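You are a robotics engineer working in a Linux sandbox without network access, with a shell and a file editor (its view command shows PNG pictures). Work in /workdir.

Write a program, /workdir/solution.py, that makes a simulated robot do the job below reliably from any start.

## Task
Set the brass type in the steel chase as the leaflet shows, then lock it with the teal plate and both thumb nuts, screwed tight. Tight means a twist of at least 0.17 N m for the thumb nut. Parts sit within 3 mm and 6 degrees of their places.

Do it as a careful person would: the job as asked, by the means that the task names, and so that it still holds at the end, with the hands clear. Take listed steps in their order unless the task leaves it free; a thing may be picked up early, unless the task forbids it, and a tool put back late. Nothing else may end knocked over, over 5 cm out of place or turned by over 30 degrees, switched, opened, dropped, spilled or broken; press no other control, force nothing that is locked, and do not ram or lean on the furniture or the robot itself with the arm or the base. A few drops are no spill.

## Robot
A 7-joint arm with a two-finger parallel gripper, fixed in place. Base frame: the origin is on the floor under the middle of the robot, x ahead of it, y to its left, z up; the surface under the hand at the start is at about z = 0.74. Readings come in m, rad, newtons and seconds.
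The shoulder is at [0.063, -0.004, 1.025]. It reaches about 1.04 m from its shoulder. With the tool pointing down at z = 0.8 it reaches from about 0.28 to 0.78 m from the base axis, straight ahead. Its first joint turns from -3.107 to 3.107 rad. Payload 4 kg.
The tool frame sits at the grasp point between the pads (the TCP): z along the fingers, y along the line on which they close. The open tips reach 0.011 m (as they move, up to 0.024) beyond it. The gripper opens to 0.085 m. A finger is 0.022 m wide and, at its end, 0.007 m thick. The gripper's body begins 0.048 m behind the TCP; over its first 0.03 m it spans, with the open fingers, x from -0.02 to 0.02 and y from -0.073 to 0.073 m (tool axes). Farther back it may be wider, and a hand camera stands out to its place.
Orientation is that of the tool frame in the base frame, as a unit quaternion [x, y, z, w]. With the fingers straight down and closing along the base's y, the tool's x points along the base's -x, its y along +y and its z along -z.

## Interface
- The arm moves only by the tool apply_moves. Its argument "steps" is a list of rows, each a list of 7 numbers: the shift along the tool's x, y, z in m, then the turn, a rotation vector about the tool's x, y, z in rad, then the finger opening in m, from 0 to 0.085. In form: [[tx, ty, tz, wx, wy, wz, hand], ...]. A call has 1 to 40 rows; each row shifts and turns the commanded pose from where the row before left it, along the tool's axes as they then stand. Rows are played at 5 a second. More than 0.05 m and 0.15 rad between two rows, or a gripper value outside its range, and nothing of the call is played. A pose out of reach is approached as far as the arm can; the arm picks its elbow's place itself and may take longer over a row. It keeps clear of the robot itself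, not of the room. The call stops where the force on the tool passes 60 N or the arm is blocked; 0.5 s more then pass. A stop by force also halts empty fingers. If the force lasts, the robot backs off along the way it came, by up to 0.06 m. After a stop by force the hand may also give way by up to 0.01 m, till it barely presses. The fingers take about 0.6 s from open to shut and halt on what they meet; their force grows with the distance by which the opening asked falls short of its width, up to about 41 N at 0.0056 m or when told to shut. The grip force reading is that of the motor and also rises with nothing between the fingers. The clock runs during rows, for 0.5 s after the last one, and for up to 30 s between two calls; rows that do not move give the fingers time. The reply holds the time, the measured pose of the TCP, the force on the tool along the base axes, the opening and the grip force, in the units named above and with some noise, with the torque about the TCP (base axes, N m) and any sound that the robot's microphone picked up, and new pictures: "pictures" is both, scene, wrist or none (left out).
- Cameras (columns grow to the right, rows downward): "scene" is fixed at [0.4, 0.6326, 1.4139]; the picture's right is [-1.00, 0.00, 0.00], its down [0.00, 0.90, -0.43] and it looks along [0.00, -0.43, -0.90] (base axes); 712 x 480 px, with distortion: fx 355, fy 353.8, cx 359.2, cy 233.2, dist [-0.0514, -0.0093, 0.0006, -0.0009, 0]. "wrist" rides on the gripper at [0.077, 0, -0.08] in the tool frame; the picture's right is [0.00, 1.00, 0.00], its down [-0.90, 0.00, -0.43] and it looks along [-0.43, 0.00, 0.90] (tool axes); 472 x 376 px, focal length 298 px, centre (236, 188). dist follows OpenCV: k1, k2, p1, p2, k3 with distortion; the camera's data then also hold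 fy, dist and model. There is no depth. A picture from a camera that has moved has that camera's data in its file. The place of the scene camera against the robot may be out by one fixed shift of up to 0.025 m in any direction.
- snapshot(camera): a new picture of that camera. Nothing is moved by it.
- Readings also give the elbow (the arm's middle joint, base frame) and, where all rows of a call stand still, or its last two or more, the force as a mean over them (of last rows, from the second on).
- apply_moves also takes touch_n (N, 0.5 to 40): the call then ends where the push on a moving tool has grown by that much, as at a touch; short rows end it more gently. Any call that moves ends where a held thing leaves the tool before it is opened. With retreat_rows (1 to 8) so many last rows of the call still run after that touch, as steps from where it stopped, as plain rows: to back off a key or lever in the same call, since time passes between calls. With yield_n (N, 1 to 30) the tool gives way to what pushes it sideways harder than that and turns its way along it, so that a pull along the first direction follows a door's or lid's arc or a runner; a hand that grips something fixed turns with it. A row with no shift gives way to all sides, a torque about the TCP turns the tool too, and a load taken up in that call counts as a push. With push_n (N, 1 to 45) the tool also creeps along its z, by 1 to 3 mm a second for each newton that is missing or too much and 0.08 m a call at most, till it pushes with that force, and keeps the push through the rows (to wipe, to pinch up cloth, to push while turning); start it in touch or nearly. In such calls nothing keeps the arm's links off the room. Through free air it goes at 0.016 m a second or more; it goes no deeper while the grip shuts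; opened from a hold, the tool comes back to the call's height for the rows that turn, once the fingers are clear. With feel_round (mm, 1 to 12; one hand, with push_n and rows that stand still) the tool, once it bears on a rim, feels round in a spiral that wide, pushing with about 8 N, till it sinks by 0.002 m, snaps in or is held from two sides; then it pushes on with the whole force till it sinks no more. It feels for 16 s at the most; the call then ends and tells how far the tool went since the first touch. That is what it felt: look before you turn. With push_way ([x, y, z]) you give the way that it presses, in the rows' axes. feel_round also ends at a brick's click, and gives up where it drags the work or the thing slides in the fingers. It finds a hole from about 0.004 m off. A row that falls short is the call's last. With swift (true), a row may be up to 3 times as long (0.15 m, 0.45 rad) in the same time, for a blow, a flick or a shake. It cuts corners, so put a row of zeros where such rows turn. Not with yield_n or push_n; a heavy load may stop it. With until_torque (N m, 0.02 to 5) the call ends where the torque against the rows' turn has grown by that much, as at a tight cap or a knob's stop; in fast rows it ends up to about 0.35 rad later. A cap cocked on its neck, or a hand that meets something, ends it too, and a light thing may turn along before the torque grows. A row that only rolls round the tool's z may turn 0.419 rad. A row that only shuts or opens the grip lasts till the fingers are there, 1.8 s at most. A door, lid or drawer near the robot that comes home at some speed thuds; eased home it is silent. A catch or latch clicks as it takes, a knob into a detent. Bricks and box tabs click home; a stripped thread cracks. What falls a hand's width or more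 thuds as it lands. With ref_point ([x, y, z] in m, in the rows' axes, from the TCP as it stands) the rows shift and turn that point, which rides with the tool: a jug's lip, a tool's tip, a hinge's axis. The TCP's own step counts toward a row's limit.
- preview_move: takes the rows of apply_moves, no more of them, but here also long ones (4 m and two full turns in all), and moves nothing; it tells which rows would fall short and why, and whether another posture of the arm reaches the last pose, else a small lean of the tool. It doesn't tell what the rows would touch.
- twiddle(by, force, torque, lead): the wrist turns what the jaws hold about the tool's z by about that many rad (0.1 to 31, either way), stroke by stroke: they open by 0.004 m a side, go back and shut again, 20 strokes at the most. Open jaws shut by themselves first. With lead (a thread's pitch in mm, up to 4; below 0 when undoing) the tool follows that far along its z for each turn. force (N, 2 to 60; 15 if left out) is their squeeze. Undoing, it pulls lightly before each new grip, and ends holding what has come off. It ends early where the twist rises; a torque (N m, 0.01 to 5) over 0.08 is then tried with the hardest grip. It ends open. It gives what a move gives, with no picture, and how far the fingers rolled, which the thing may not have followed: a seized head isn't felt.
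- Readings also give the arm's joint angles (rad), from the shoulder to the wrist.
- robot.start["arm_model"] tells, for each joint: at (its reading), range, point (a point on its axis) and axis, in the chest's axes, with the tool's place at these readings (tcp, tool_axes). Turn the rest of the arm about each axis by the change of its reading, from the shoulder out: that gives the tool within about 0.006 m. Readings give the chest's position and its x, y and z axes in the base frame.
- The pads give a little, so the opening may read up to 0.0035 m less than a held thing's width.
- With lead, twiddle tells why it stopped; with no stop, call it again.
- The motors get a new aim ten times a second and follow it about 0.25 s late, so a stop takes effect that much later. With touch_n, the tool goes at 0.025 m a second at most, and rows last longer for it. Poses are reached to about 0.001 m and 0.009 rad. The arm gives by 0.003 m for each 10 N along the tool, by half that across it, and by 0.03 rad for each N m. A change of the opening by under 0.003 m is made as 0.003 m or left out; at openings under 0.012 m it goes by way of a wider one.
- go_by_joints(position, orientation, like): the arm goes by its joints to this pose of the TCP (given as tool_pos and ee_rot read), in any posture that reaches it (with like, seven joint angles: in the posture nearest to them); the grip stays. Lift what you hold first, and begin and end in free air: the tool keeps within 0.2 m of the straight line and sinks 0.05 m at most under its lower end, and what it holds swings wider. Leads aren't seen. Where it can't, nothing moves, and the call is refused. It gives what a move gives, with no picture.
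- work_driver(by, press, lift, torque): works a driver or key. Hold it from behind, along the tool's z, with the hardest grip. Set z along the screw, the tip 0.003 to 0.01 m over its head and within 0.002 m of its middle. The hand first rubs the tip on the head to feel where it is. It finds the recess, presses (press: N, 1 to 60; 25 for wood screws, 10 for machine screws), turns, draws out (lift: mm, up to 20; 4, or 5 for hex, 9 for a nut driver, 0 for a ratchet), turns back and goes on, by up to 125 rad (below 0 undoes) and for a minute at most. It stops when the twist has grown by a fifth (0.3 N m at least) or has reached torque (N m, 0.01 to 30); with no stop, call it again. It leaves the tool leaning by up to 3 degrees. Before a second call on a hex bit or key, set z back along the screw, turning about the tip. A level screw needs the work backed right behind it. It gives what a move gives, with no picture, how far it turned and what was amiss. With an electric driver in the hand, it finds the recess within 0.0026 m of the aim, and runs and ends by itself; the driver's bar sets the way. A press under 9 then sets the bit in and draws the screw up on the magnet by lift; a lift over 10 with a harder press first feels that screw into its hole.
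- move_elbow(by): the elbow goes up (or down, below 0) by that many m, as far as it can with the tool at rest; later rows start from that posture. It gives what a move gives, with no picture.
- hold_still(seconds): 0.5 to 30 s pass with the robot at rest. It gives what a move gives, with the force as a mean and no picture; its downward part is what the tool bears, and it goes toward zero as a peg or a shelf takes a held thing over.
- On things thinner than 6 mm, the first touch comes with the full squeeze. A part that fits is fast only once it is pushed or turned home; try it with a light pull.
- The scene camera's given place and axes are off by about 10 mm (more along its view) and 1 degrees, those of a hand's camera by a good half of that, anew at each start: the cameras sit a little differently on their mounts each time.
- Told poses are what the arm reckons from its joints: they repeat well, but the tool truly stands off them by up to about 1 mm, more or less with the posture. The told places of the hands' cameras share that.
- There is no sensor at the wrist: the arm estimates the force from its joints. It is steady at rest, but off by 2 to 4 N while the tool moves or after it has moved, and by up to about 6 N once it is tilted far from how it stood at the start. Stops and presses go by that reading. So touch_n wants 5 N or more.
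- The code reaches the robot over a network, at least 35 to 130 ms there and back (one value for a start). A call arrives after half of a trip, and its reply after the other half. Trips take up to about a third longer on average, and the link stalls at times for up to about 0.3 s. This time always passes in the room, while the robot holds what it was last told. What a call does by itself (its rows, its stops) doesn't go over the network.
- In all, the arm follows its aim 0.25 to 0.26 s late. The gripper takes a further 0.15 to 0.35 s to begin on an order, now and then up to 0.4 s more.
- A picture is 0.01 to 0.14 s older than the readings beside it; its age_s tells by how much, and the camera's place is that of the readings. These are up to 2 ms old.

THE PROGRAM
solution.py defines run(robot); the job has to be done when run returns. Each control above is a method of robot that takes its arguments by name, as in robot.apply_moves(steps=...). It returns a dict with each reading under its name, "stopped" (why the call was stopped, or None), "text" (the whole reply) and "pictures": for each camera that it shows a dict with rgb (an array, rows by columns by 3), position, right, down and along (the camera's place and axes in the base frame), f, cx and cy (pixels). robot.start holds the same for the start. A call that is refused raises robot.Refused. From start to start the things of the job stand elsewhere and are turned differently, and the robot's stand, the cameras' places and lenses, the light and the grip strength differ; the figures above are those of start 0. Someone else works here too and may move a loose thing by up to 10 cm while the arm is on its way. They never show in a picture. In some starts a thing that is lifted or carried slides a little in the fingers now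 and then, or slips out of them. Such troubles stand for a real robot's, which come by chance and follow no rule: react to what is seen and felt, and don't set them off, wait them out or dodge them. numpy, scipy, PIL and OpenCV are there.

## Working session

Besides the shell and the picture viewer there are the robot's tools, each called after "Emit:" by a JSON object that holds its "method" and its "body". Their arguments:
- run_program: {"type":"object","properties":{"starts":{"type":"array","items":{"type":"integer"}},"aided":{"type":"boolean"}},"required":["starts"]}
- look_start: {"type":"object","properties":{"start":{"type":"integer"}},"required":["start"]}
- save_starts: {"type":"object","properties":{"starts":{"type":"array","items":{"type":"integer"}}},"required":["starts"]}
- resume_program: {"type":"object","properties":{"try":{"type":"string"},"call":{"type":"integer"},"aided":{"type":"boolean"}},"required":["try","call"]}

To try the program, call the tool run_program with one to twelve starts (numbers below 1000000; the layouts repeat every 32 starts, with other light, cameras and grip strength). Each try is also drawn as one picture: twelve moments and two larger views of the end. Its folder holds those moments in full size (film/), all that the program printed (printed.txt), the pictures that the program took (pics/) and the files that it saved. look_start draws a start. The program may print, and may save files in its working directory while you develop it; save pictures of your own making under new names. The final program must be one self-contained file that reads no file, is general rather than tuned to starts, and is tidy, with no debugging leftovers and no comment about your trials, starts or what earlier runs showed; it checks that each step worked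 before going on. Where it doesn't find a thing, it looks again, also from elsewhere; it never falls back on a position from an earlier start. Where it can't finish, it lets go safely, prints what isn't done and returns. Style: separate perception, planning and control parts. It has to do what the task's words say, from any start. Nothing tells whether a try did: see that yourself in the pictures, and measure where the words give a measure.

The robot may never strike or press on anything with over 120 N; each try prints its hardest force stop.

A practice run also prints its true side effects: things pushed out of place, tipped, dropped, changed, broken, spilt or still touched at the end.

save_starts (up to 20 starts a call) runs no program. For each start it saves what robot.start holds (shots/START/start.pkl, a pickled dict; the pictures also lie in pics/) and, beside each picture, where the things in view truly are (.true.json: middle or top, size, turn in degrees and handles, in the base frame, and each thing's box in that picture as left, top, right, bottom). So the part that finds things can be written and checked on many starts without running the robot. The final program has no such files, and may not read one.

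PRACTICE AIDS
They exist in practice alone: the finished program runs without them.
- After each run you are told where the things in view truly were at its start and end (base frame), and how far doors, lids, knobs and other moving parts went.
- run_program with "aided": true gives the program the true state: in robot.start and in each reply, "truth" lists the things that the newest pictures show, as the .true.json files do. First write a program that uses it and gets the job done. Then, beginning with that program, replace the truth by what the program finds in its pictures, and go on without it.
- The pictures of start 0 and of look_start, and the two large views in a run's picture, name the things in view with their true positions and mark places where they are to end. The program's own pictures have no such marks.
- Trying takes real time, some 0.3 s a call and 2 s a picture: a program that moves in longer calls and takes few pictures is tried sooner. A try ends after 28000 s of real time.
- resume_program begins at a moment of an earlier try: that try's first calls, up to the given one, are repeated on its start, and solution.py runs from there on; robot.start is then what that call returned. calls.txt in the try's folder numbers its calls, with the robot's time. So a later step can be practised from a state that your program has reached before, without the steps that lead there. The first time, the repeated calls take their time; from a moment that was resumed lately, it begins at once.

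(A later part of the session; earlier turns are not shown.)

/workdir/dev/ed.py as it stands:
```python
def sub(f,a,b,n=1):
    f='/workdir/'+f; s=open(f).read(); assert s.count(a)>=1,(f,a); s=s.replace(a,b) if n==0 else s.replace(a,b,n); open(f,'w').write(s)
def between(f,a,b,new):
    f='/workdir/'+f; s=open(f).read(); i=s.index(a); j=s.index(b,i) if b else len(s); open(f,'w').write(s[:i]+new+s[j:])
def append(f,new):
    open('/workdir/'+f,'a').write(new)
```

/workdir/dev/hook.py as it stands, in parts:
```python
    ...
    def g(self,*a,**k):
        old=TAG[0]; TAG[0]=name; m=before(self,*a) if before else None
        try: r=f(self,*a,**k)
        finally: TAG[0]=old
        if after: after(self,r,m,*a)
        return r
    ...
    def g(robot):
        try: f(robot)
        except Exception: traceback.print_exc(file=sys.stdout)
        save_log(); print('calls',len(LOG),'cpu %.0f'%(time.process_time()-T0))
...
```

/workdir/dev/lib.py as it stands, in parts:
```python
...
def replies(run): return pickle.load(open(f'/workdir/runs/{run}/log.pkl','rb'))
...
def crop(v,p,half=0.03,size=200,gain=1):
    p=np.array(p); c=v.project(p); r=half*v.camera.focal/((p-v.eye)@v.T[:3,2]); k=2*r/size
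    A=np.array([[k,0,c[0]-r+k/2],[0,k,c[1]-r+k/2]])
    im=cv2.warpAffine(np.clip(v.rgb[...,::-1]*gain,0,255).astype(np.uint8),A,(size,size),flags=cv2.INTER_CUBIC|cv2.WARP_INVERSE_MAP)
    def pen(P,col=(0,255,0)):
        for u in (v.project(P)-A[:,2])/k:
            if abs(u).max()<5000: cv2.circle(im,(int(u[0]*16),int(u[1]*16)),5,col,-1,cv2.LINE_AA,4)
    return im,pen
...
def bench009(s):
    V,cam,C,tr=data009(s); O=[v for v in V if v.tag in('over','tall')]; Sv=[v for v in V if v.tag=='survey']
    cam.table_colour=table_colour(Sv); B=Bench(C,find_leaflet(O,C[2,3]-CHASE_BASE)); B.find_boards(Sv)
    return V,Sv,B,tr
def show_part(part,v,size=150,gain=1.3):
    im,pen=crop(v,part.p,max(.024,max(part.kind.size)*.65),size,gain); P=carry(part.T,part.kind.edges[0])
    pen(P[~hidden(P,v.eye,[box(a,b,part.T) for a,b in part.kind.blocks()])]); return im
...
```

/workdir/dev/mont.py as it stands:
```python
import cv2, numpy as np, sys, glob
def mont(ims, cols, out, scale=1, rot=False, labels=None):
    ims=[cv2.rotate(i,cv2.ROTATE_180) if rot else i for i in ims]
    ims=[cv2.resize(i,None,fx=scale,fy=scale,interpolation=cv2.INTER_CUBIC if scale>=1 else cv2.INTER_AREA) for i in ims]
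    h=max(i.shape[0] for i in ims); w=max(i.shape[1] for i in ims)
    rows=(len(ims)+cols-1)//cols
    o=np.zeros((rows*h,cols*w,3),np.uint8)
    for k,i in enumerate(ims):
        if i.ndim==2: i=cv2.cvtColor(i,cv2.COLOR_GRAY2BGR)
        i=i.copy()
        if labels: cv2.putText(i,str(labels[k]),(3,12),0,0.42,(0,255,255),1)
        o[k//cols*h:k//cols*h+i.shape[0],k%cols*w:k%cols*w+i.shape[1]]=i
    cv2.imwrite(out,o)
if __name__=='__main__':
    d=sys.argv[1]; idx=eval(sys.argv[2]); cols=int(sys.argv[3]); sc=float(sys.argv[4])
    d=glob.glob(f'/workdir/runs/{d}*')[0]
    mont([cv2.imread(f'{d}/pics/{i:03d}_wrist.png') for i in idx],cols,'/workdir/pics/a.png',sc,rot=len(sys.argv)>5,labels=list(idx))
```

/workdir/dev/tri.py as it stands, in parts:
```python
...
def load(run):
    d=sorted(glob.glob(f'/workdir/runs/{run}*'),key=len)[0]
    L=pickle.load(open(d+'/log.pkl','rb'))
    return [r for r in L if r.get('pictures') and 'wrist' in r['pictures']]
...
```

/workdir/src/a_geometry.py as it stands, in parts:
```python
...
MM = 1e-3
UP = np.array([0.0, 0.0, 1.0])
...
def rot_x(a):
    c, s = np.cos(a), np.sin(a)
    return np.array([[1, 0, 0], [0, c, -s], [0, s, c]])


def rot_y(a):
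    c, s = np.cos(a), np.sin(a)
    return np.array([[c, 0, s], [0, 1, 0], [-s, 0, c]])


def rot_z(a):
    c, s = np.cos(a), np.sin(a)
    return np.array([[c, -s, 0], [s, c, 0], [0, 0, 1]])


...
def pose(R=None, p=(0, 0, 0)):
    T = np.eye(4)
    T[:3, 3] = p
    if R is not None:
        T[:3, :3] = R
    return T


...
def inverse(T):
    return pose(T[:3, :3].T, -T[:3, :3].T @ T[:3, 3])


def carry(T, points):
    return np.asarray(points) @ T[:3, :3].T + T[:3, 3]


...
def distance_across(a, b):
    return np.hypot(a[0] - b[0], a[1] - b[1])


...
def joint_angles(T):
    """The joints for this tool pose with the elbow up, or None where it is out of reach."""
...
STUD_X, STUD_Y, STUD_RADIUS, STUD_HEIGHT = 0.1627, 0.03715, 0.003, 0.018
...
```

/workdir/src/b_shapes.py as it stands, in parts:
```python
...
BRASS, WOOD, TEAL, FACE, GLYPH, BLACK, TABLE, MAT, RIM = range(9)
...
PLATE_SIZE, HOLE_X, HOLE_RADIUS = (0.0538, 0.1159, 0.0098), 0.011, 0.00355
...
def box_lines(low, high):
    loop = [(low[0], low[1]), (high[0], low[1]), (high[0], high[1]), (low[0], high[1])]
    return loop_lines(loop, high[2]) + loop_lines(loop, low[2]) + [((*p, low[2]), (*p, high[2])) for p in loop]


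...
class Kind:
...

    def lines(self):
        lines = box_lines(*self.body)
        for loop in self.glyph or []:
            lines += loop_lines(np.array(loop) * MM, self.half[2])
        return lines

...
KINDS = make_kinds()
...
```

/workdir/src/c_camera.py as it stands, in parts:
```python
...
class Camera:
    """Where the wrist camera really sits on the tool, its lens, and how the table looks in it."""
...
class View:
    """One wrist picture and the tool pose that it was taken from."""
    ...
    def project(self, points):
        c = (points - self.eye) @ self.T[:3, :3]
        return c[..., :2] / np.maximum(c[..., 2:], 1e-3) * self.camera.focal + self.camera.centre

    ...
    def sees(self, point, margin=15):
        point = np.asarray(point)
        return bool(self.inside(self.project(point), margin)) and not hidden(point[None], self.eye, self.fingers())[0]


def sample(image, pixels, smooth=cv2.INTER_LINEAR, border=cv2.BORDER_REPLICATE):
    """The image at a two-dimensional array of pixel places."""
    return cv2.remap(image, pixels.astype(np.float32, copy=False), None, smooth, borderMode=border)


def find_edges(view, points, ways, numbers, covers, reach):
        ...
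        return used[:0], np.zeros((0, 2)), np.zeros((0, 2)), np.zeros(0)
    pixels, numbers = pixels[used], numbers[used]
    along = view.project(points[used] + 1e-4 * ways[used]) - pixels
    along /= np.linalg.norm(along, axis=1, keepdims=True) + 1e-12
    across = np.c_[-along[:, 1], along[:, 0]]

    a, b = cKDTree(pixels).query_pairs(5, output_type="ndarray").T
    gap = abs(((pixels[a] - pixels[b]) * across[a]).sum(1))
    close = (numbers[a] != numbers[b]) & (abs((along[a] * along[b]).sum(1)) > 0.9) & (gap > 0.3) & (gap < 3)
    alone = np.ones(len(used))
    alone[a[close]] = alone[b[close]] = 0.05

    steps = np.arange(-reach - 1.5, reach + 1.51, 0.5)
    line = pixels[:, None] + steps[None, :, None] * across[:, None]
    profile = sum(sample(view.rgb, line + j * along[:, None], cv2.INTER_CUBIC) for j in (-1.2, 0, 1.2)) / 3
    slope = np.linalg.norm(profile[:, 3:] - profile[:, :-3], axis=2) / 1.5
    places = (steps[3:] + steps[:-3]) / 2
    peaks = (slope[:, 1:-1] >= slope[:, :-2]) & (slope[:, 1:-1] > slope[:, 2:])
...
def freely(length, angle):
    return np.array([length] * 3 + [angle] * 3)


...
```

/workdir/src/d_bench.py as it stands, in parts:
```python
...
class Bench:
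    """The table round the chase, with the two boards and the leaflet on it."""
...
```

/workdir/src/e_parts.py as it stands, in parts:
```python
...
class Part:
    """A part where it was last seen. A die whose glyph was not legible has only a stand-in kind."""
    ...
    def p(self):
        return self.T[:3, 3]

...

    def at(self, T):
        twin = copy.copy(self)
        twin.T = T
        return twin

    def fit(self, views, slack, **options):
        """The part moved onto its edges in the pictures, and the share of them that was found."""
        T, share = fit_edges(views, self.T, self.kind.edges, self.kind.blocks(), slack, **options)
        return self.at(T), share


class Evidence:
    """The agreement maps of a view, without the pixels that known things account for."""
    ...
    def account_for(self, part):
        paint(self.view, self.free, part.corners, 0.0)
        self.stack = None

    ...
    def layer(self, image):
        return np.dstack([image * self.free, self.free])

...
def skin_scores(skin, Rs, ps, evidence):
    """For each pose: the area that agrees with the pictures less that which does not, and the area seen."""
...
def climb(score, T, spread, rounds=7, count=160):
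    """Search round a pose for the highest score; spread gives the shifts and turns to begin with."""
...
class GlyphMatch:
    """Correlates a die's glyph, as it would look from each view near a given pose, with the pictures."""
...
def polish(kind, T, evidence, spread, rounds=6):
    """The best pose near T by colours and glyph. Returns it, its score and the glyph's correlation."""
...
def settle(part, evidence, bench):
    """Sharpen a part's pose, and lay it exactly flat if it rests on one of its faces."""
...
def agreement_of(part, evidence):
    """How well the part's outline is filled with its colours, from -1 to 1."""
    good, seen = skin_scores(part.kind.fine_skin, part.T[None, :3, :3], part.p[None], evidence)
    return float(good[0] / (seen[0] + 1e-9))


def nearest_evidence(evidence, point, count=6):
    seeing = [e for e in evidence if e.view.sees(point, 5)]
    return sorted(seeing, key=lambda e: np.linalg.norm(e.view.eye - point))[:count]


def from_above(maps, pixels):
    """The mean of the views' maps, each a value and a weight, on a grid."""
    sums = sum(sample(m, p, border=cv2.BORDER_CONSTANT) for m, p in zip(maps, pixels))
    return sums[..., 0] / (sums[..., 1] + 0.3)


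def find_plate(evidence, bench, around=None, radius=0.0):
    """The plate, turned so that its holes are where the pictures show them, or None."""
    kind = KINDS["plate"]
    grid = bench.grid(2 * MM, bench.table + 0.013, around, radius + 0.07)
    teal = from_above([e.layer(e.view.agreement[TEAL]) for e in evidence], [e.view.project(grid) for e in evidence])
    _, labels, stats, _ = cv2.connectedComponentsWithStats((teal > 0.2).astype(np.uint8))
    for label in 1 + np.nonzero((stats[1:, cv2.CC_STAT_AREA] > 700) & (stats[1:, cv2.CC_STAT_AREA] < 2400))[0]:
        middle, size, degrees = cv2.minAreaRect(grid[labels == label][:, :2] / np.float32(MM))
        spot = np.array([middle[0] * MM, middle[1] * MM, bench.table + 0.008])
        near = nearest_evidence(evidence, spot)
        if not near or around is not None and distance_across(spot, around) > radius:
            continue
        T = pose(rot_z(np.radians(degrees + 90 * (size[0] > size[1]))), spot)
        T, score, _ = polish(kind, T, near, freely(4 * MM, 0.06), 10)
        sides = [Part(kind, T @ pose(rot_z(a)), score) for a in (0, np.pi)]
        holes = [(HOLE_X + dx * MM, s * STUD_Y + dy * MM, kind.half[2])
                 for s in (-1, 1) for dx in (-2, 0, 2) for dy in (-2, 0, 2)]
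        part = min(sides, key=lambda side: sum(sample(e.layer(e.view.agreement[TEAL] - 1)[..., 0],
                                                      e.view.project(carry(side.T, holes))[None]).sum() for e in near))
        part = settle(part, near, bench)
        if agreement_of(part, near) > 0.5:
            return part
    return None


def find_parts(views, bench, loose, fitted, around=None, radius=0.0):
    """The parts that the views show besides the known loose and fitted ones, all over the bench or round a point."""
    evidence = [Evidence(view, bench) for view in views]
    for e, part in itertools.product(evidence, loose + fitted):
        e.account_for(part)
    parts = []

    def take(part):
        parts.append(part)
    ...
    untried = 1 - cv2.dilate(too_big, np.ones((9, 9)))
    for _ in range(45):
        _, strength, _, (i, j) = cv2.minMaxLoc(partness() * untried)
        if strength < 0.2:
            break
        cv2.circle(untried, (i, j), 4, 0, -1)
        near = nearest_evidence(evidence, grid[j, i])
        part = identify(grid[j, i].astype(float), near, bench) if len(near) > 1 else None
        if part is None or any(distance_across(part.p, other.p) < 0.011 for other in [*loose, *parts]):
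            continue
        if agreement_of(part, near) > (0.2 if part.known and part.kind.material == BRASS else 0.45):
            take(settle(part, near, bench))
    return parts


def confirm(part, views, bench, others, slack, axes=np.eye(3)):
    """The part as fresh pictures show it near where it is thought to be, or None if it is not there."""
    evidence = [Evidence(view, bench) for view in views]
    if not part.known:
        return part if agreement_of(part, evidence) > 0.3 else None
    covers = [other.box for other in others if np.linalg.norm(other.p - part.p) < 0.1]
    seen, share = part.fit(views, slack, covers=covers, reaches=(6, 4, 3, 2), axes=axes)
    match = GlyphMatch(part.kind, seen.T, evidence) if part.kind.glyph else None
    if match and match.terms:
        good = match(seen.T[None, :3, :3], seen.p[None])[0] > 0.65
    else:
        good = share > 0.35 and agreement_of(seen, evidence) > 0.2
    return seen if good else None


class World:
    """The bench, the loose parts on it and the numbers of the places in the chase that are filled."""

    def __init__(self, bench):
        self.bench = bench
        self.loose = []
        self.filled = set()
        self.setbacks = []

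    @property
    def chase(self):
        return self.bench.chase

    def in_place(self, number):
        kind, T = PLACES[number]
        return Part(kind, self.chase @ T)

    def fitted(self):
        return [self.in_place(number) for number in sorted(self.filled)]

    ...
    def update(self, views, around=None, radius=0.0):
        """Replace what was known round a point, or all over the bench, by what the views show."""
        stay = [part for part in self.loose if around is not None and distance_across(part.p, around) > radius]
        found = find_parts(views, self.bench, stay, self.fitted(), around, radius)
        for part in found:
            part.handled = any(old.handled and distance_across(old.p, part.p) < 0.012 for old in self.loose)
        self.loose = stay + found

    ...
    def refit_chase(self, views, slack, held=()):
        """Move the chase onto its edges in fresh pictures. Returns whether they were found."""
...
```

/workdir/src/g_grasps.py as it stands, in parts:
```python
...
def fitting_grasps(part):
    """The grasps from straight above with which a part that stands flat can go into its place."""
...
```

```bash
cd /workdir/dev; cat >> lib.py <<'E'
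def load_run(run):
    L=replies(run); S=pickle.load(open(f'/workdir/runs/{run}/states.pkl','rb')); return L,S
def state_at(S,call):
    k=max(c for c in S if c<=call); s=pickle.loads(S[k]); cam=Camera.__new__(Camera); cam.__dict__.update(s['cam'])
    b=Bench.__new__(Bench); b.__dict__.update(s['bench']); w=World(b); w.filled=s['filled']; w.setbacks=s['setbacks']
    for n,T,kn,f,h in s['loose']: p=Part(KINDS[n],T,0,kn); p.flat,p.handled=f,h; w.loose.append(p)
    return w,cam
def views_in(L,cam,a,b,base=0): return [View(r,cam) for r in L[a-base:b+1-base] if r.get('pictures') and 'wrist' in r['pictures']]
def bgr(v,g=1): return np.clip(v.rgb[...,::-1]*g,0,255).astype(np.uint8).copy()
def rows(L,a,b):
    for i in range(a,b+1):
        r=L[i]; print(i,r['tag'],'t%.0f'%r['time_s'],np.round(np.array(r['tool_pos'])*1000,1),r['contact_force'],'o%.1f'%(r['opening']*1000),'q3 %.2f'%r['joint angles'][2],(r['stopped'] or '')[:60],{k:r[k] for k in('fingers rolled','strokes','the tool went since the first touch') if k in r} or '')
E
cat > t21.py <<'E'
from lib import *
L,S=load_run('015_start0'); rows(L,679,690); rows(L,70,100)
L,S=load_run('015_start9'); rows(L,839,848); print(L[844]['text'][-300:])
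W,cam=state_at(S,848); print(W.chase[:3,3])
ims=[crop(v,W.in_place(18).p,.03,300,1.2)[0] for v in views_in(L,cam,847,855)]
L,S=load_run('015_start1'); W,cam=state_at(S,751)
ims+=[crop(v,W.loose[-1].p,.1,300,1.2)[0] for v in views_in(L,cam,752,761)]
cv2.imwrite('/workdir/pics/a.png',np.vstack([np.hstack(ims[:4]),np.hstack(ims[4:8])]))
E
python3 t21.py
```

```text
679 bring t1345 [ 581.  -160.9  814.2] [-0.1, -1.8, 0.9] o53.9 q3 0.30  
680 bring t1350 [612.3   2.2 813.7] [-1.9, -0.2, 0.6] o53.9 q3 -0.46  
681 bring t1351 [612.5   1.9 814.4] [-2.2, 0.0, -0.6] o53.9 q3 -0.46  
682 find_studs t1352 [612.6   1.8 797.4] [-0.2, -0.5, -0.5] o53.9 q3 -0.45  
683 find_studs t1370 [611.8   0.2 791.1] [0.0, -4.0, 6.3] o53.9 q3 -0.45  {'the tool went since the first touch': [-0.0015, -0.0011, -0.0007]}
684 let_go t1372 [611.8   0.1 791.2] [-0.1, 0.5, 1.0] o62.3 q3 -0.45  
685 lay_plate t1373 [610.4   4.  803.9] [-1.9, 0.6, -2.0] o62.3 q3 -0.45  
686 lay_plate t1374 [610.9   4.5 807.4] [-1.0, 0.4, 1.1] o62.3 q3 -0.46  
687 lay_plate t1376 [610.6   4.7 807. ] [-0.8, -0.9, 0.7] o62.3 q3 -0.09  
688 lay_plate t1379 [611.2  -8.3 807.3] [-2.1, -1.7, 2.2] o45.1 q3 0.33  
689 lay_plate t1380 [611.   -8.6 785.5] [-0.1, 1.9, 9.9] o45.8 q3 0.32  
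690 lay_plate t1382 [610.9  -9.1 805.1] [-0.1, 0.6, -1.7] o45.1 q3 0.33  
70 sweep t104 [497.2  98.5 885.7] [-0.4, 0.4, 1.0] o85.1 q3 -0.30  
71 sweep t105 [485.5 -50.7 884.4] [-2.0, -0.7, -0.5] o85.1 q3 -0.21  
72 sweep t106 [485.5 -50.2 884.1] [-1.5, -0.4, 0.1] o85.1 q3 -0.20  
73 sweep t107 [ 475.5 -196.4  886.2] [-1.2, -0.9, 0.3] o85.1 q3 -0.08  
74 sweep t108 [ 475.5 -195.9  886. ] [-1.2, -0.2, 1.4] o85.1 q3 -0.08  
75 sweep t110 [ 454.5 -325.6  884.4] [-1.7, 0.6, 0.9] o85.1 q3 0.07  
76 sweep t111 [ 454.8 -325.4  884.9] [-1.5, 1.4, 1.5] o85.1 q3 0.07  
77 examine t133 [492.7  -3.9 834.1] [-0.6, 0.0, 1.4] o85.1 q3 0.16  
78 examine t134 [492.5  -4.1 834.4] [-0.7, 1.0, 1.8] o85.1 q3 0.16  
79 examine t143 [524.9 -37.2 809.8] [-2.2, -0.2, 0.1] o85.1 q3 0.85  
80 examine t144 [525.  -36.8 809.7] [-1.6, -0.3, 0.4] o85.1 q3 0.85  
81 examine t145 [525.4 -37.  810.1] [-3.3, 0.5, 0.7] o85.1 q3 0.40  
82 examine t149 [525.  -38.6 809.9] [-1.4, -1.2, -0.8] o85.1 q3 -0.02  
83 examine t150 [525.1 -38.8 810.1] [-1.4, -1.1, -0.9] o85.1 q3 -0.02  
84 hover_over t153 [521.  -37.8 811. ] [-2.9, -1.6, 1.0] o32.5 q3 0.14  
85 hover_over t153 [521.  -37.5 811. ] [-3.0, -1.5, 1.0] o32.5 q3 0.14  
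86 take t156 [520.8 -37.7 775.3] [-1.6, -1.6, -1.1] o32.5 q3 0.11  
87 take t158 [520.8 -37.8 775.3] [-1.7, -1.5, -1.0] o19.9 q3 0.11  
88 take t159 [520.8 -37.9 789.7] [-0.6, -2.5, 0.6] o19.9 q3 0.12  
89 take t160 [520.4 -37.3 823.8] [-0.7, 0.2, -0.6] o19.9 q3 0.13  
90 bring t164 [650.  138.5 821.7] [-2.5, 0.0, -1.4] o19.9 q3 -0.23  
91 bring t164 [650.2 138.1 822.2] [-2.2, -0.4, -0.1] o19.9 q3 -0.23  
92 set_type t166 [649.6 140.9 799.2] [1.0, 0.7, 0.6] o19.9 q3 -0.22  
93 set_type t167 [649.5 140.9 794.3] [-1.2, -0.3, 0.1] o19.9 q3 -0.22  
94 set_type t168 [649.6 141.  787.8] [-2.4, 0.3, -1.1] o19.9 q3 -0.22  
95 set_type t170 [650.  141.3 788.3] [-2.5, -4.4, 0.0] o19.9 q3 -0.22  
96 let_go t172 [650.1 144.4 788.4] [-1.7, 0.4, 0.6] o25.5 q3 -0.22  
97 set_type t172 [650.2 144.4 811.3] [-2.0, 0.1, -0.6] o25.5 q3 -0.23  
98 advance t173 [650.1 144.4 811.3] [-1.9, 0.1, -0.7] o25.5 q3 -0.23  
99 examine t176 [710.3 279.2 836.9] [-1.1, 0.1, 0.7] o85.1 q3 -0.76  
100 examine t177 [710.1 279.3 837. ] [-1.2, 0.1, 0.7] o85.1 q3 -0.76  
839 bring t1620 [ 649.3 -109.4  814.5] [-0.6, 0.2, -2.0] o24.8 q3 -0.42  
840 find_studs t1621 [ 649.3 -112.   795.7] [-1.3, 0.0, -0.1] o24.8 q3 -0.46  
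841 find_studs t1622 [ 649.5 -111.6  797.5] [-1.3, 0.9, -1.0] o24.8 q3 -0.46  
842 find_studs t1639 [ 649.2 -111.3  793.3] [-4.5, -0.7, 7.3] o24.4 q3 -0.43  {'the tool went since the first touch': [-0.0001, 0.0002, -0.0009]}
843 twiddle t1690 [ 649.2 -110.7  788.3] [-1.2, 0.3, -0.2] o37.0 q3 0.32  {'fingers rolled': 12.566, 'strokes': 5}
844 twiddle t1750 [ 648.8 -110.3  786.7] [-1.2, 1.2, -1.1] o36.3 q3 0.65  {'fingers rolled': 10.943, 'strokes': 6}
845 twiddle t1811 [ 649.  -110.7  786.8] [-1.6, 0.1, -1.5] o37.3 q3 0.52  {'fingers rolled': 4.765, 'strokes': 7}
846 twiddle t1865 [ 649.1 -110.6  787.2] [-0.2, -0.2, -1.1] o37.3 q3 0.17 the twist at the wrist rose to the torque asked for {'fingers rolled': 7.557, 'strokes': 5}
847 screw_on t1866 [ 648.5 -110.6  811.3] [-1.5, -0.3, -2.2] o37.3 q3 0.17  
848 advance t1866 [ 648.4 -110.5  811. ] [-1.4, -0.1, -2.2] o37.3 q3 0.17  
rist_torque: [-0.08, 0.12, -0.05]
opening: 0.0363
finger_force: 0.0
joint angles: [0.091, 1.011, 0.653, 1.241, -0.682, 1.119, -2.508]
elbow: [0.418, 0.0258, 1.245]
chest position: [0.0001, -0.0, 1.0247]
chest axes: [[1.0, 0.0, 0.0], [0.0, 1.0, 0.0], [0.0, 0.0, 1.0]]
fingers rolled: 10.943
strokes: 6
[0.612 0.053 0.751]
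```

View /workdir/pics/a.png

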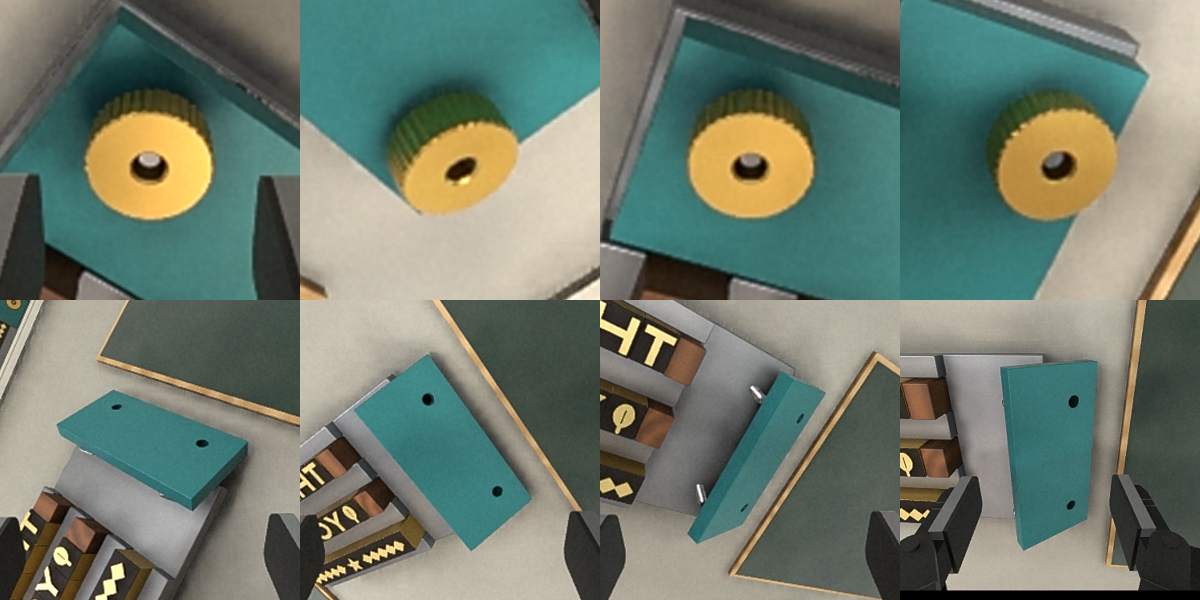

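```bash
cd /workdir/dev; cat > t22.py <<'E'
from lib import *
np.set_printoptions(precision=1)
for run,a,b in (('015_start0',703,710),('015_start9',788,796)):
    L,S=load_run(run); W,cam=state_at(S,a); V=views_in(L,cam,a,b)
    p=W.in_place(17); q,sh=p.fit(V,freely(2*MM,.05),reaches=(6,4,3,2,2)); print('chase z',W.chase[2,3]*1000,'plate',q.p*1000,sh,np.degrees(q.tilt))
    W.refit_chase(V,freely(2*MM,.01)); print(' refit z',W.chase[2,3]*1000)
rows(L,768,777)
W,cam=state_at(S,848); V=views_in(L,cam,847,855); p=W.in_place(18); q,sh=p.fit(V,freely(2*MM,.05),reaches=(6,4,3,2,2)); print('nut',(q.p-p.p)*1000,sh, [round(agreement_of(q,[Evidence(v,W.bench)]),2) for v in V])
L,S=load_run('015_start0'); W,cam=state_at(S,91); ims=[]
v=views_in(L,cam,91,91)[0]; g=fitting_grasps([p for p in W.loose if p.kind.name=='spacer'][0])[0]; h=g.part.at(v.tool@inverse(g.tool))
ims.append(show_part(h,v,400,1.5)); ims.append(crop(v,h.p,.024,400,1.5)[0])
W,cam=state_at(S,730); p=[p for p in W.loose if p.kind.name=='nut' and p.p[0]>.7][0]; v=views_in(L,cam,740,740)[0]
q,sh=p.fit([v],freely(MM,.03),reaches=(6,4,3,2)); print(sh,agreement_of(q,[Evidence(v,W.bench)]),(q.p-p.p)*1000)
ims.append(show_part(p,v,400,1.5))
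cv2.imwrite('/workdir/pics/a.png',np.hstack(ims))
E
python3 t22.py
```

```text
chase z 751.8117609060764 plate [611.    1.5 756.7] 0.8341463414634146 0.12136367156871765
 refit z 752.6207269154274
chase z 751.4881431059727 plate [611.5 -98.7 756.7] 0.809910641754671 0.10784933992283544
 refit z 752.9234762749263
768 bring t1460 [609.8 -99.3 813.6] [-0.5, -0.1, -2.0] o54.1 q3 -0.23  
769 find_studs t1461 [611.5 -97.6 796.2] [-1.4, 0.0, -2.0] o54.1 q3 -0.23  
770 find_studs t1462 [611.5 -98.8 796.8] [-0.4, 0.8, -3.0] o54.1 q3 -0.23  
771 find_studs t1463 [611.4 -97.7 797.4] [0.2, -0.2, -3.4] o54.1 q3 -0.23  
772 find_studs t1481 [ 610.8 -100.2  791.4] [4.3, 1.7, -2.0] o54.1 q3 -0.24  {'the tool went since the first touch': [0.0, -0.0022, -0.0009]}
773 let_go t1483 [ 610.8 -100.2  791.6] [-1.6, 0.7, -0.8] o62.4 q3 -0.24  
774 lay_plate t1484 [ 608.2 -101.9  806.7] [-1.0, 0.9, -3.0] o62.4 q3 -0.24  
775 lay_plate t1487 [ 611.4 -109.6  805.5] [-0.6, 1.3, -1.8] o45.2 q3 0.18  
776 lay_plate t1488 [ 612.1 -108.6  784.5] [-2.6, 1.4, 6.0] o45.2 q3 0.17  
777 lay_plate t1489 [ 611.2 -108.6  807.4] [0.0, 0.8, -1.4] o45.2 q3 0.18  
nut [-0.4  0.1  0.4] 0.74 [0.88, 0.52, 0.84, 0.66]
0.0 0.9771889658308855 [0. 0. 0.]
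```

View /workdir/pics/a.png

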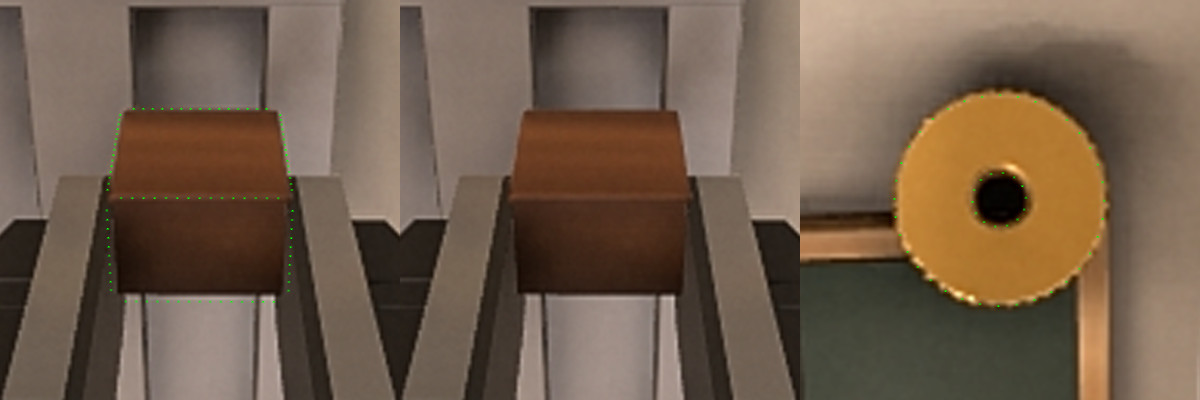

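```bash
cd /workdir/runs; grep -hE "took|left the tool|slid" 015_start9/dev.txt | awk '/^#(7[0-9][0-9]|[89][0-9][0-9]|1[0-9][0-9][0-9]) /' | cut -c1-175 | sed 's/the held thing left the tool; the commanded pose is now the measured one//' | awk '/took/{printf "%s %s | ",$1,$3; next} {print}'; grep -hE "bring" 015_start9/dev.txt | tail -12 | cut -c1-60;  python3 - <<'E'
import sys; sys.path.insert(0,'/workdir/dev')
from lib import *
L,S=load_run('015_start9'); print([r['finger_force'] for r in L if r['tag']=='take' and r['opening']<.06 and r['finger_force']>5][::4])
print([(i,k,r[k]) for i,r in enumerate(L) for k in r if 'sound' in k or 'hear' in k][:10])
E
```

```text
#718 w54.1 | #720    STOP bring stopped in row 5:  F [-0.9, 1.2, -0.3] p [600.3  89.3 813.2]
#746 w54.1 | #765 w54.1 | #810    STOP take stopped in row 2:  F [-0.2, 1.4, -0.9] p [ 618.  -341.9  814.3]
#836 w24.8 | #880 w24.8 | #905 w24.8 | #915    STOP put_down stopped in row 15:  F [-0.5, 1.4, -0.9] p [ 545.6 -213.3  815.5]
#995 w24.4 | #1022 w24.8 | #1025  MISHAP the nut has slid in the fingers
#1044 w24.8 | #1046    STOP bring stopped in row 6:  F [-2.5, 1.3, -1.4] p [ 552.1 -227.2  814.8]
#1072 w24.8 | #1100 w24.4 | #1102    STOP bring stopped in row 24:  F [-1.8, -0.6, -2.0] p [ 613.7 -153.5  813.6]
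#1126 w24.1 | #1151 w24.8 | #1153    STOP bring stopped in row 16:  F [-1.7, -0.4, -1.8] p [ 587.9 -185.8  814.7]
#1180 w24.1 | #1206 w24.8 | #1233 w24.8 | #1259 w24.4 | #1287 w24.8 | #1316 w24.8 | #1341 w24.1 | #1343    STOP bring stopped in row 16:  F [-0.5, 0.5, -1.7] p [ 586.3 -187.   815.8]
#1369 w24.8 | #1396 w24.8 | #1407    STOP put_down stopped in row 8:  F [-1.2, 2.2, -1.4] p [ 533.3 -248.   781.5]
#1102    STOP bring stopped in row 24: the held thing left t
#1129  bring hold [ 0.2 -0.  -0.2] [-0.  -1.5 -0. ] chase [0
#1153    STOP bring stopped in row 16: the held thing left t
#1183  bring hold [ 0.4 -0.  -0.1] [-0.  -1.4 -0. ] chase [ 
#1209  bring hold [ 0.6 -0.   0. ] [-0.  -0.8 -0. ] chase [ 
#1236  bring hold [ 0.1 -0.  -0.4] [-0.  -2.7 -0. ] chase [0
#1262  bring hold [ 1.5 -0.  -0.1] [-0.  -3.6 -0. ] chase [-
#1290  bring hold [ 0.1 -0.  -0.9] [ 0.  -4.4  0. ] chase [-
#1319  bring hold [ 0.3 -0.  -0.1] [-0.  -1.2 -0. ] chase [ 
#1343    STOP bring stopped in row 16: the held thing left t
#1372  bring hold [-0.1 -0.  -0.5] [-0.  -2.7 -0. ] chase [-
#1399  bring hold [-0.1  0.  -1. ] [ 0.  -4.9  0. ] chase [ 
[31.7, 32.0, 30.9, 31.8, 32.0, 35.0, 31.2, 31.6, 31.3, 32.0, 31.6, 31.4, 35.3, 39.9, 31.6, 31.2, 31.5, 31.6, 30.9, 39.3, 38.9, 38.6, 38.9, 39.0, 39.4, 35.2, 39.0, 39.1, 34.9, 39.1, 34.8, 39.6, 35.6, 39.5, 39.5, 39.2, 30.8]
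[]
```

```bash
cd /workdir/dev; cat > t23.py <<'E'
from lib import *
L,S=load_run('015_start9'); W,cam=state_at(S,800); ims=[]
for c in (335,356,883,1025,1236,1290,1399,768):
    i=max(k for k in range(c+1) if L[k].get('pictures')); v=View(L[i],cam)
    ims.append(crop(v,carry(v.tool,[0,0,.018]),.03 if c!=768 else .05,300,1.3)[0])
cv2.imwrite('/workdir/pics/a.png',np.vstack([np.hstack(ims[:4]),np.hstack(ims[4:8])]))
for a in (1044,1100,1151,1341): rows(L,a-2,a+3)
E
python3 t23.py
```

```text
1042 take t2309 [ 534.6 -249.1  772.5] [-1.2, 0.5, -0.8] o24.8 q3 0.75  
1043 take t2310 [ 535.2 -248.5  787.9] [-2.2, 0.0, -2.4] o24.8 q3 0.76  
1044 take t2311 [ 534.6 -248.5  814.8] [-1.5, 2.2, -2.4] o24.8 q3 0.79  
1045 bring t2313 [ 534.5 -249.   814.6] [-2.1, 0.9, -1.9] o24.8 q3 0.24  
1046 bring t2315 [ 552.1 -227.2  814.8] [-2.5, 1.3, -1.4] o13.9 q3 0.06 stopped in row 6: the held thing left the tool; the commande 
1047 bring t2316 [ 552.1 -227.1  814.9] [-2.4, 0.9, -0.6] o16.8 q3 0.06  
1098 take t2441 [ 534.8 -249.1  772.2] [-1.8, 1.0, 0.4] o24.4 q3 0.77  
1099 take t2442 [ 535.1 -250.   788.1] [-1.7, 0.4, -3.1] o24.4 q3 0.78  
1100 take t2443 [ 534.7 -249.8  814.1] [-0.5, 1.7, -2.8] o24.4 q3 0.81  
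1101 bring t2445 [ 534.9 -249.3  813.8] [-1.3, 1.8, -2.0] o24.4 q3 0.31  
1102 bring t2450 [ 613.7 -153.5  813.6] [-1.8, -0.6, -2.0] o14.5 q3 -0.45 stopped in row 24: the held thing left the tool; the command 
1103 bring t2451 [ 613.8 -153.5  813.7] [-2.5, 0.8, -1.9] o14.5 q3 -0.45  
1149 take t2572 [ 535.3 -249.   772.4] [-1.3, 0.2, -2.0] o24.8 q3 0.74  
1150 take t2573 [ 535.2 -249.3  787.9] [-1.0, 0.8, -4.8] o24.8 q3 0.75  
1151 take t2574 [ 534.9 -249.2  814.8] [-0.8, 2.3, -4.1] o24.8 q3 0.78  
1152 bring t2576 [ 534.9 -249.2  814.6] [-1.0, -0.1, -2.7] o24.8 q3 0.24  
1153 bring t2579 [ 587.9 -185.8  814.7] [-1.7, -0.4, -1.8] o15.8 q3 -0.28 stopped in row 16: the held thing left the tool; the command 
1154 bring t2580 [ 587.8 -186.   814.6] [-1.4, 0.7, -2.0] o16.5 q3 -0.28  
1339 take t3094 [ 534.9 -249.5  772.2] [-0.6, 1.2, -0.9] o24.1 q3 0.72  
1340 take t3095 [ 534.3 -249.5  786.7] [0.7, 2.1, -3.9] o24.1 q3 0.73  
1341 take t3096 [ 534.8 -249.1  814.5] [-0.3, 1.4, -2.2] o24.1 q3 0.76  
1342 bring t3098 [ 534.8 -249.4  814.7] [-0.6, 2.2, -2.8] o24.1 q3 0.17  
1343 bring t3102 [ 586.3 -187.   815.8] [-0.5, 0.5, -1.7] o15.5 q3 -0.35 stopped in row 16: the held thing left the tool; the command 
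1344 bring t3103 [ 586.3 -187.   815.7] [0.0, 0.8, -1.2] o15.5 q3 -0.35  
```

View /workdir/pics/a.png

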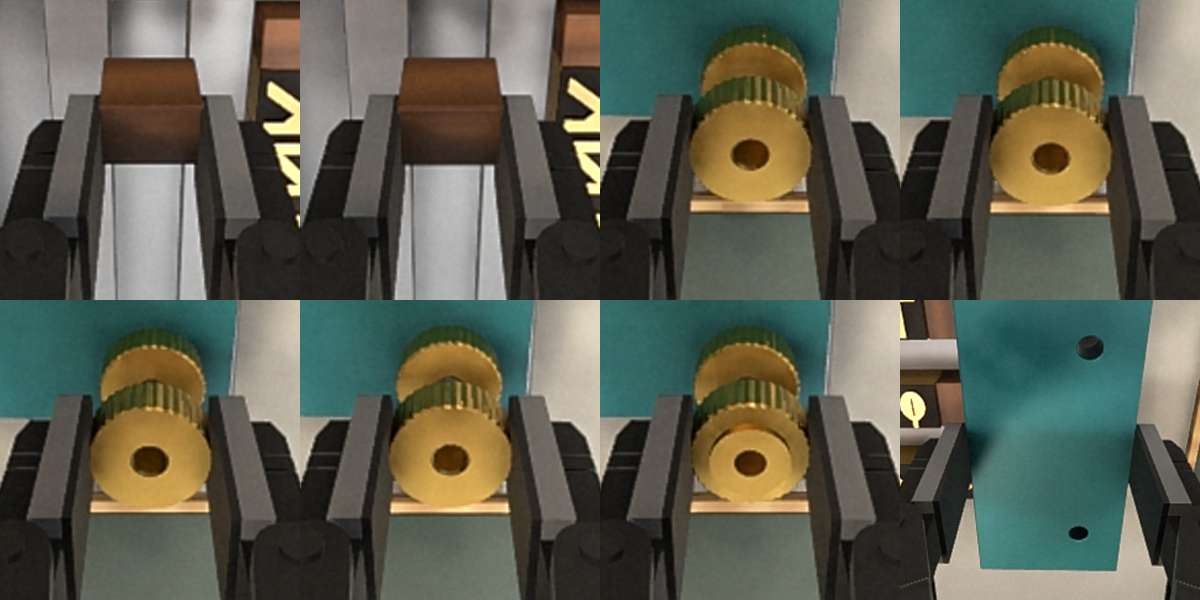

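```bash
cd /workdir/dev; cat > t24.py <<'E'
from lib import *
np.set_printoptions(precision=2)
L,S=load_run('015_start1'); print([j['range'] for j in L[0]['arm_model']['joints']] if 'joints' in L[0]['arm_model'] else L[0]['arm_model'])
def T_(r): return pose(Rotation.from_quat(r['ee_rot']).as_matrix(),r['tool_pos'])
for i in range(779,791): print(i,L[i]['tag'],np.array(L[i]['joint angles']),joint_angles(T_(L[i])))
for run in ('015_start0','015_start1','015_start9'):
    L,S=load_run(run); Q=np.array([r['joint angles'] for r in L]); print(np.percentile(abs(Q[:,2]),[50,90,99,100]),abs(Q).max(0))
    t=np.diff([r['time_s'] for r in L]); d={}
    for r,x in zip(L[1:650],t): d[r['tag']]=d.get(r['tag'],0)+x
    print({k:int(v) for k,v in d.items()})
E
python3 t24.py
```

```text
{'at': [-0.04189, 0.23091, 0.41155, 1.54811, -0.09547, 1.38282, -2.68222], 'range': [[-3.05433, 3.05433], [-2.19911, 2.19911], [-3.05433, 3.05433], [0.03491, 2.53073], [-3.05433, 3.05433], [-2.04204, 2.04204], [-3.05433, 3.05433]], 'point': [[0.06, 0.0, -0.1284], [0.0598, -0.0054, 0.0], [0.1076, -0.0138, 0.2048], [0.1584, -0.01, 0.409], [0.3445, -0.0954, 0.3693], [0.4377, -0.1416, 0.3495], [0.4379, -0.141, 0.182]], 'axis': [[0.0, 0.0, 1.0], [0.0419, 0.9991, 0.0], [-0.2286, 0.0096, -0.9735], [0.4275, 0.8994, -0.0915], [-0.8796, 0.4371, 0.1876], [0.4454, 0.8953, 0.0021], [-0.0003, -0.0022, 1.0]], 'slides': [False, False, False, False, False, False, False], 'tcp': [0.4379, -0.1407, 0.04], 'tool_axes': [[-1.0, 0.0023, -0.0003], [0.0023, 1.0, 0.0022], [0.0003, 0.0022, -1.0]]}
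779 examine [ 0.72  1.17  1.78  1.72  1.99 -1.68 -2.02] [-0.05  0.49  0.    1.69  0.02  0.95  0.1 ]
780 examine [ 0.13  1.2   1.29  1.29  1.62 -1.77 -2.24] [-0.4   0.88  0.    1.26 -0.59  1.1   0.54]
781 examine [ 0.13  1.2   1.29  1.3   1.61 -1.77 -2.24] [-0.4   0.88  0.    1.27 -0.6   1.09  0.54]
782 examine [-0.08  0.95  0.65  1.29  2.07 -1.36 -2.34] [-0.4   0.88  0.    1.27 -0.6   1.09  0.55]
783 examine [ 0.84  1.19  1.25  1.29  2.51 -1.12 -2.88] [ 0.32  0.89  0.    1.26  0.6   1.1  -0.56]
784 examine [ 0.84  1.19  1.25  1.29  2.51 -1.12 -2.88] [ 0.32  0.89  0.    1.26  0.6   1.1  -0.55]
785 hover_over [ 0.77  1.07  1.    1.28  2.78 -1.03 -3.05] [ 0.32  0.89  0.    1.26  0.6   1.1  -0.55]
786 hover_over [ 0.73  1.64  2.09  1.33  1.61 -1.76 -3.06] [ 0.22  0.85  0.    1.3   0.45  1.   -0.99]
787 examine [ 0.74  1.62  2.05  1.33  1.64 -1.73 -3.06] [ 0.22  0.85  0.    1.3   0.44  1.   -0.99]
788 examine [ 0.73  1.56  2.07  1.3   1.68 -1.76 -3.06] [ 0.22  0.81  0.    1.28  0.43  1.06 -0.96]
789 examine [ 0.73  1.56  2.07  1.3   1.68 -1.76 -3.06] [ 0.22  0.81  0.    1.28  0.43  1.06 -0.96]
790 examine [ 0.28  1.25  1.51  1.23  1.65 -1.79 -2.85] [-0.26  0.85  0.    1.2  -0.33  1.1  -0.22]
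[0.27 0.56 0.83 1.07] [1.49 1.46 1.07 2.21 1.59 1.64 2.78]
{None: 56, 'sweep': 53, 'examine': 532, 'hover_over': 133, 'take': 159, 'bring': 94, 'set_type': 131, 'let_go': 42, 'advance': 13, 'put_down': 57}
[0.37 1.47 2.18 2.26] [1.53 1.72 2.26 2.31 2.94 1.87 3.08]
{None: 53, 'sweep': 52, 'examine': 536, 'hover_over': 102, 'take': 156, 'search': 17, 'bring': 78, 'set_type': 113, 'let_go': 39, 'advance': 10, 'put_down': 67}
[0.28 0.72 0.85 1.7 ] [1.41 1.55 1.7  2.33 2.28 1.76 2.88]
{None: 51, 'sweep': 51, 'examine': 530, 'hover_over': 113, 'take': 142, 'bring': 95, 'set_type': 116, 'let_go': 42, 'advance': 11, 'put_down': 61}
```

```bash
cd /workdir/dev; python3 - <<'E'
from ed import *
# circles are not neighbours of themselves
sub('src/c_camera.py','''    close = (numbers[a] != numbers[b]) & (abs((along[a] * along[b]).sum(1)) > 0.9) & (gap > 0.3) & (gap < 3)
''','''    beside = gap > 0.3 + 0.35 * abs(((pixels[a] - pixels[b]) * along[a]).sum(1))
    close = (numbers[a] != numbers[b]) & (abs((along[a] * along[b]).sum(1)) > 0.9) & beside & (gap < 3)
''')
between('src/e_parts.py','def confirm(','class World',r'''def confirm(part, views, bench, others, slack, axes=np.eye(3)):
    """The part as fresh pictures show it near where it is thought to be, or None if it is not there."""
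    evidence = [Evidence(view, bench) for view in views]
    if not part.known:
        return part if agreement_of(part, evidence) > 0.3 else None
    covers = [other.box for other in others if np.linalg.norm(other.p - part.p) < 0.1]
    seen, share = part.fit(views, slack, covers=covers, reaches=(6, 4, 3, 2), axes=axes)
    match = GlyphMatch(part.kind, seen.T, evidence) if part.kind.glyph else None
    if match and match.terms:
        good = match(seen.T[None, :3, :3], seen.p[None])[0] > 0.65
    else:
        good = share > 0.35 and agreement_of(seen, evidence) > 0.2
    if good and len(views) == 1:
        seen = seen.at(pose(seen.T[:3, :3], part.p + doubt_distance(seen.p - part.p, views[0].eye - part.p, slack, axes)))
    return seen if good else None


def doubt_distance(step, ray, slack, axes):
    """The likeliest true shift for one seen in a single picture, which tells little along its ray."""
    along = np.outer(ray, ray) / (ray @ ray)
    sureness = (np.eye(3) - along) / (0.15 * MM) ** 2 + along / (2 * MM) ** 2
    return np.linalg.solve(sureness + axes @ np.diag(slack[:3] ** -2.0) @ axes.T, sureness @ step)


''')
between('src/e_parts.py','def find_plate(','def find_parts',r'''def read_plate(T, evidence, bench):
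    """The plate near a pose, turned so that its holes are where the pictures show them, and how well it fits."""
    kind = KINDS["plate"]
    T, score, _ = polish(kind, T, evidence, freely(4 * MM, 0.06), 10)
    holes = [(HOLE_X + dx * MM, s * STUD_Y + dy * MM, kind.half[2])
             for s in (-1, 1) for dx in (-2, 0, 2) for dy in (-2, 0, 2)]

    def tealness(side):
        return sum(sample(e.layer(e.view.agreement[TEAL] - 1)[..., 0], e.view.project(carry(side.T, holes))[None]).sum()
                   for e in evidence)

    part = settle(min((Part(kind, T @ pose(rot_z(a)), score) for a in (0, np.pi)), key=tealness), evidence, bench)
    return part, part.fit([e.view for e in evidence], freely(0.3 * MM, 0.005), reaches=(2,))[1]


def leaning_plates(T, evidence):
    """The best few poses for a plate that leans on something or lies on top of it, near pose T."""
    skin = KINDS["plate"].coarse_skin
    starts = [T @ pose(rot_x(tip) @ rot_y(lean), height * UP) for height in (0.008, 0.025)
              for tip, lean in ((0, 0), (0.25, 0), (-0.25, 0), (0, 0.5), (0, -0.5), (0, 1.0), (0, -1.0))]
    fits = [climb(lambda Rs, ps: skin_scores(skin, Rs, ps, evidence)[0], start, freely(7 * MM, 0.15), 10)
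            for start in starts]
    return [T for T, _ in sorted(fits, key=lambda fit: -fit[1])[:3]]


def find_plate(evidence, bench, around=None, radius=0.0):
    """The plate, or None."""
    grid = bench.grid(2 * MM, bench.table + 0.013, around, radius + 0.07)
    teal = from_above([e.layer(e.view.agreement[TEAL]) for e in evidence], [e.view.project(grid) for e in evidence])
    _, labels, stats, _ = cv2.connectedComponentsWithStats((teal > 0.2).astype(np.uint8))
    for label in 1 + np.nonzero((stats[1:, cv2.CC_STAT_AREA] > 300) & (stats[1:, cv2.CC_STAT_AREA] < 2600))[0]:
        middle, size, degrees = cv2.minAreaRect(grid[labels == label][:, :2] / np.float32(MM))
        spot = np.array([middle[0] * MM, middle[1] * MM, bench.table + 0.008])
        near = nearest_evidence(evidence, spot)
        if not near or around is not None and distance_across(spot, around) > radius:
            continue
        T = pose(rot_z(np.radians(degrees + 90 * (size[0] > size[1]))), spot)
        fits = [read_plate(T, near, bench)]
        if fits[0][1] < 0.6:
            fits += [read_plate(start, near, bench) for start in leaning_plates(T, near)]
        part, share = max(fits, key=lambda fit: fit[1])
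        if share > 0.3 and agreement_of(part, near) > 0.5:
            return part
    return None


''')
sub('src/e_parts.py','''        if part is None or any(distance_across(part.p, other.p) < 0.011 for other in [*loose, *parts]):''','''        if part is None or any(part.is_double_of(other) for other in loose + fitted + parts):''')
sub('src/e_parts.py','''    def at(self, T):
        twin = copy.copy(self)
        twin.T = T''','''    def is_double_of(self, other):
        """Whether both are too close together to be two things."""
        stacked = abs(self.p[2] - other.p[2]) > 0.014 and not self.kind.name == other.kind.name == "nut"
        return distance_across(self.p, other.p) < 0.011 and not stacked

    def at(self, T):
        twin = copy.copy(self)
        twin.T = T''')
sub('src/b_shapes.py','''    def lines(self):
        lines = box_lines(*self.body)
''','''    def lines(self):
        bevel = 0.2 * MM * (self.material == WOOD)
        lines = box_lines(self.body[0] + bevel, self.body[1] - bevel)
''')
E
cat > t25.py <<'E'
from lib import *
np.set_printoptions(precision=1)
L,S=load_run('015_start1'); ims=[]
for a,b in ((743,751),(752,759),(765,775),(776,784)):
    W,cam=state_at(S,a); V=views_in(L,cam,a,b); t=time.time(); E=[Evidence(v,W.bench) for v in V]
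    for e,p in itertools.product(E,W.fitted()): e.account_for(p)
    p=find_plate(E,W.bench,np.array([.661,-.03,.75]),.05); print(len(V),p.p*1000,np.degrees(p.tilt),p.fit(V,freely(.3*MM,.005),reaches=(2,))[1],time.time()-t)
    ims.append(show_part(p,V[1],300))
cv2.imwrite('/workdir/pics/a.png',np.hstack(ims))
for s in (0,11,45):
    V,Sv,B,tr=bench009(s); t=time.time(); p=find_plate([Evidence(v,B) for v in Sv],B); near=[v for v in Sv if v.sees(p.p,5)]; print(s,p.p*1000,np.degrees(p.tilt),p.fit(near,freely(.3*MM,.005),reaches=(2,))[1],time.time()-t)
E
python3 t25.py
```

```text
4 [659.1 -29.8 748.2] 10.413901448277517 0.6016073478760046 0.7743203639984131
3 [657.6 -34.3 757.3] 36.297901109371615 0.6290584415584416 1.7587165832519531
4 [660.7 -28.6 760.7] 40.9191715697046 0.6923076923076923 1.4307923316955566
3 [662.1 -29.3 760.6] 40.717642539747985 0.7271986970684039 0.6477553844451904
0 [ 756.9 -203.1  747.7] 2.877477673572681 0.8983739837398373 1.2236742973327637
11 [ 493.8 -335.4  750.2] 0.0 0.7385424492862509 0.8982129096984863
45 [ 477.6 -322.4  749. ] 4.010754050356469 0.9705400981996727 1.1477160453796387
```

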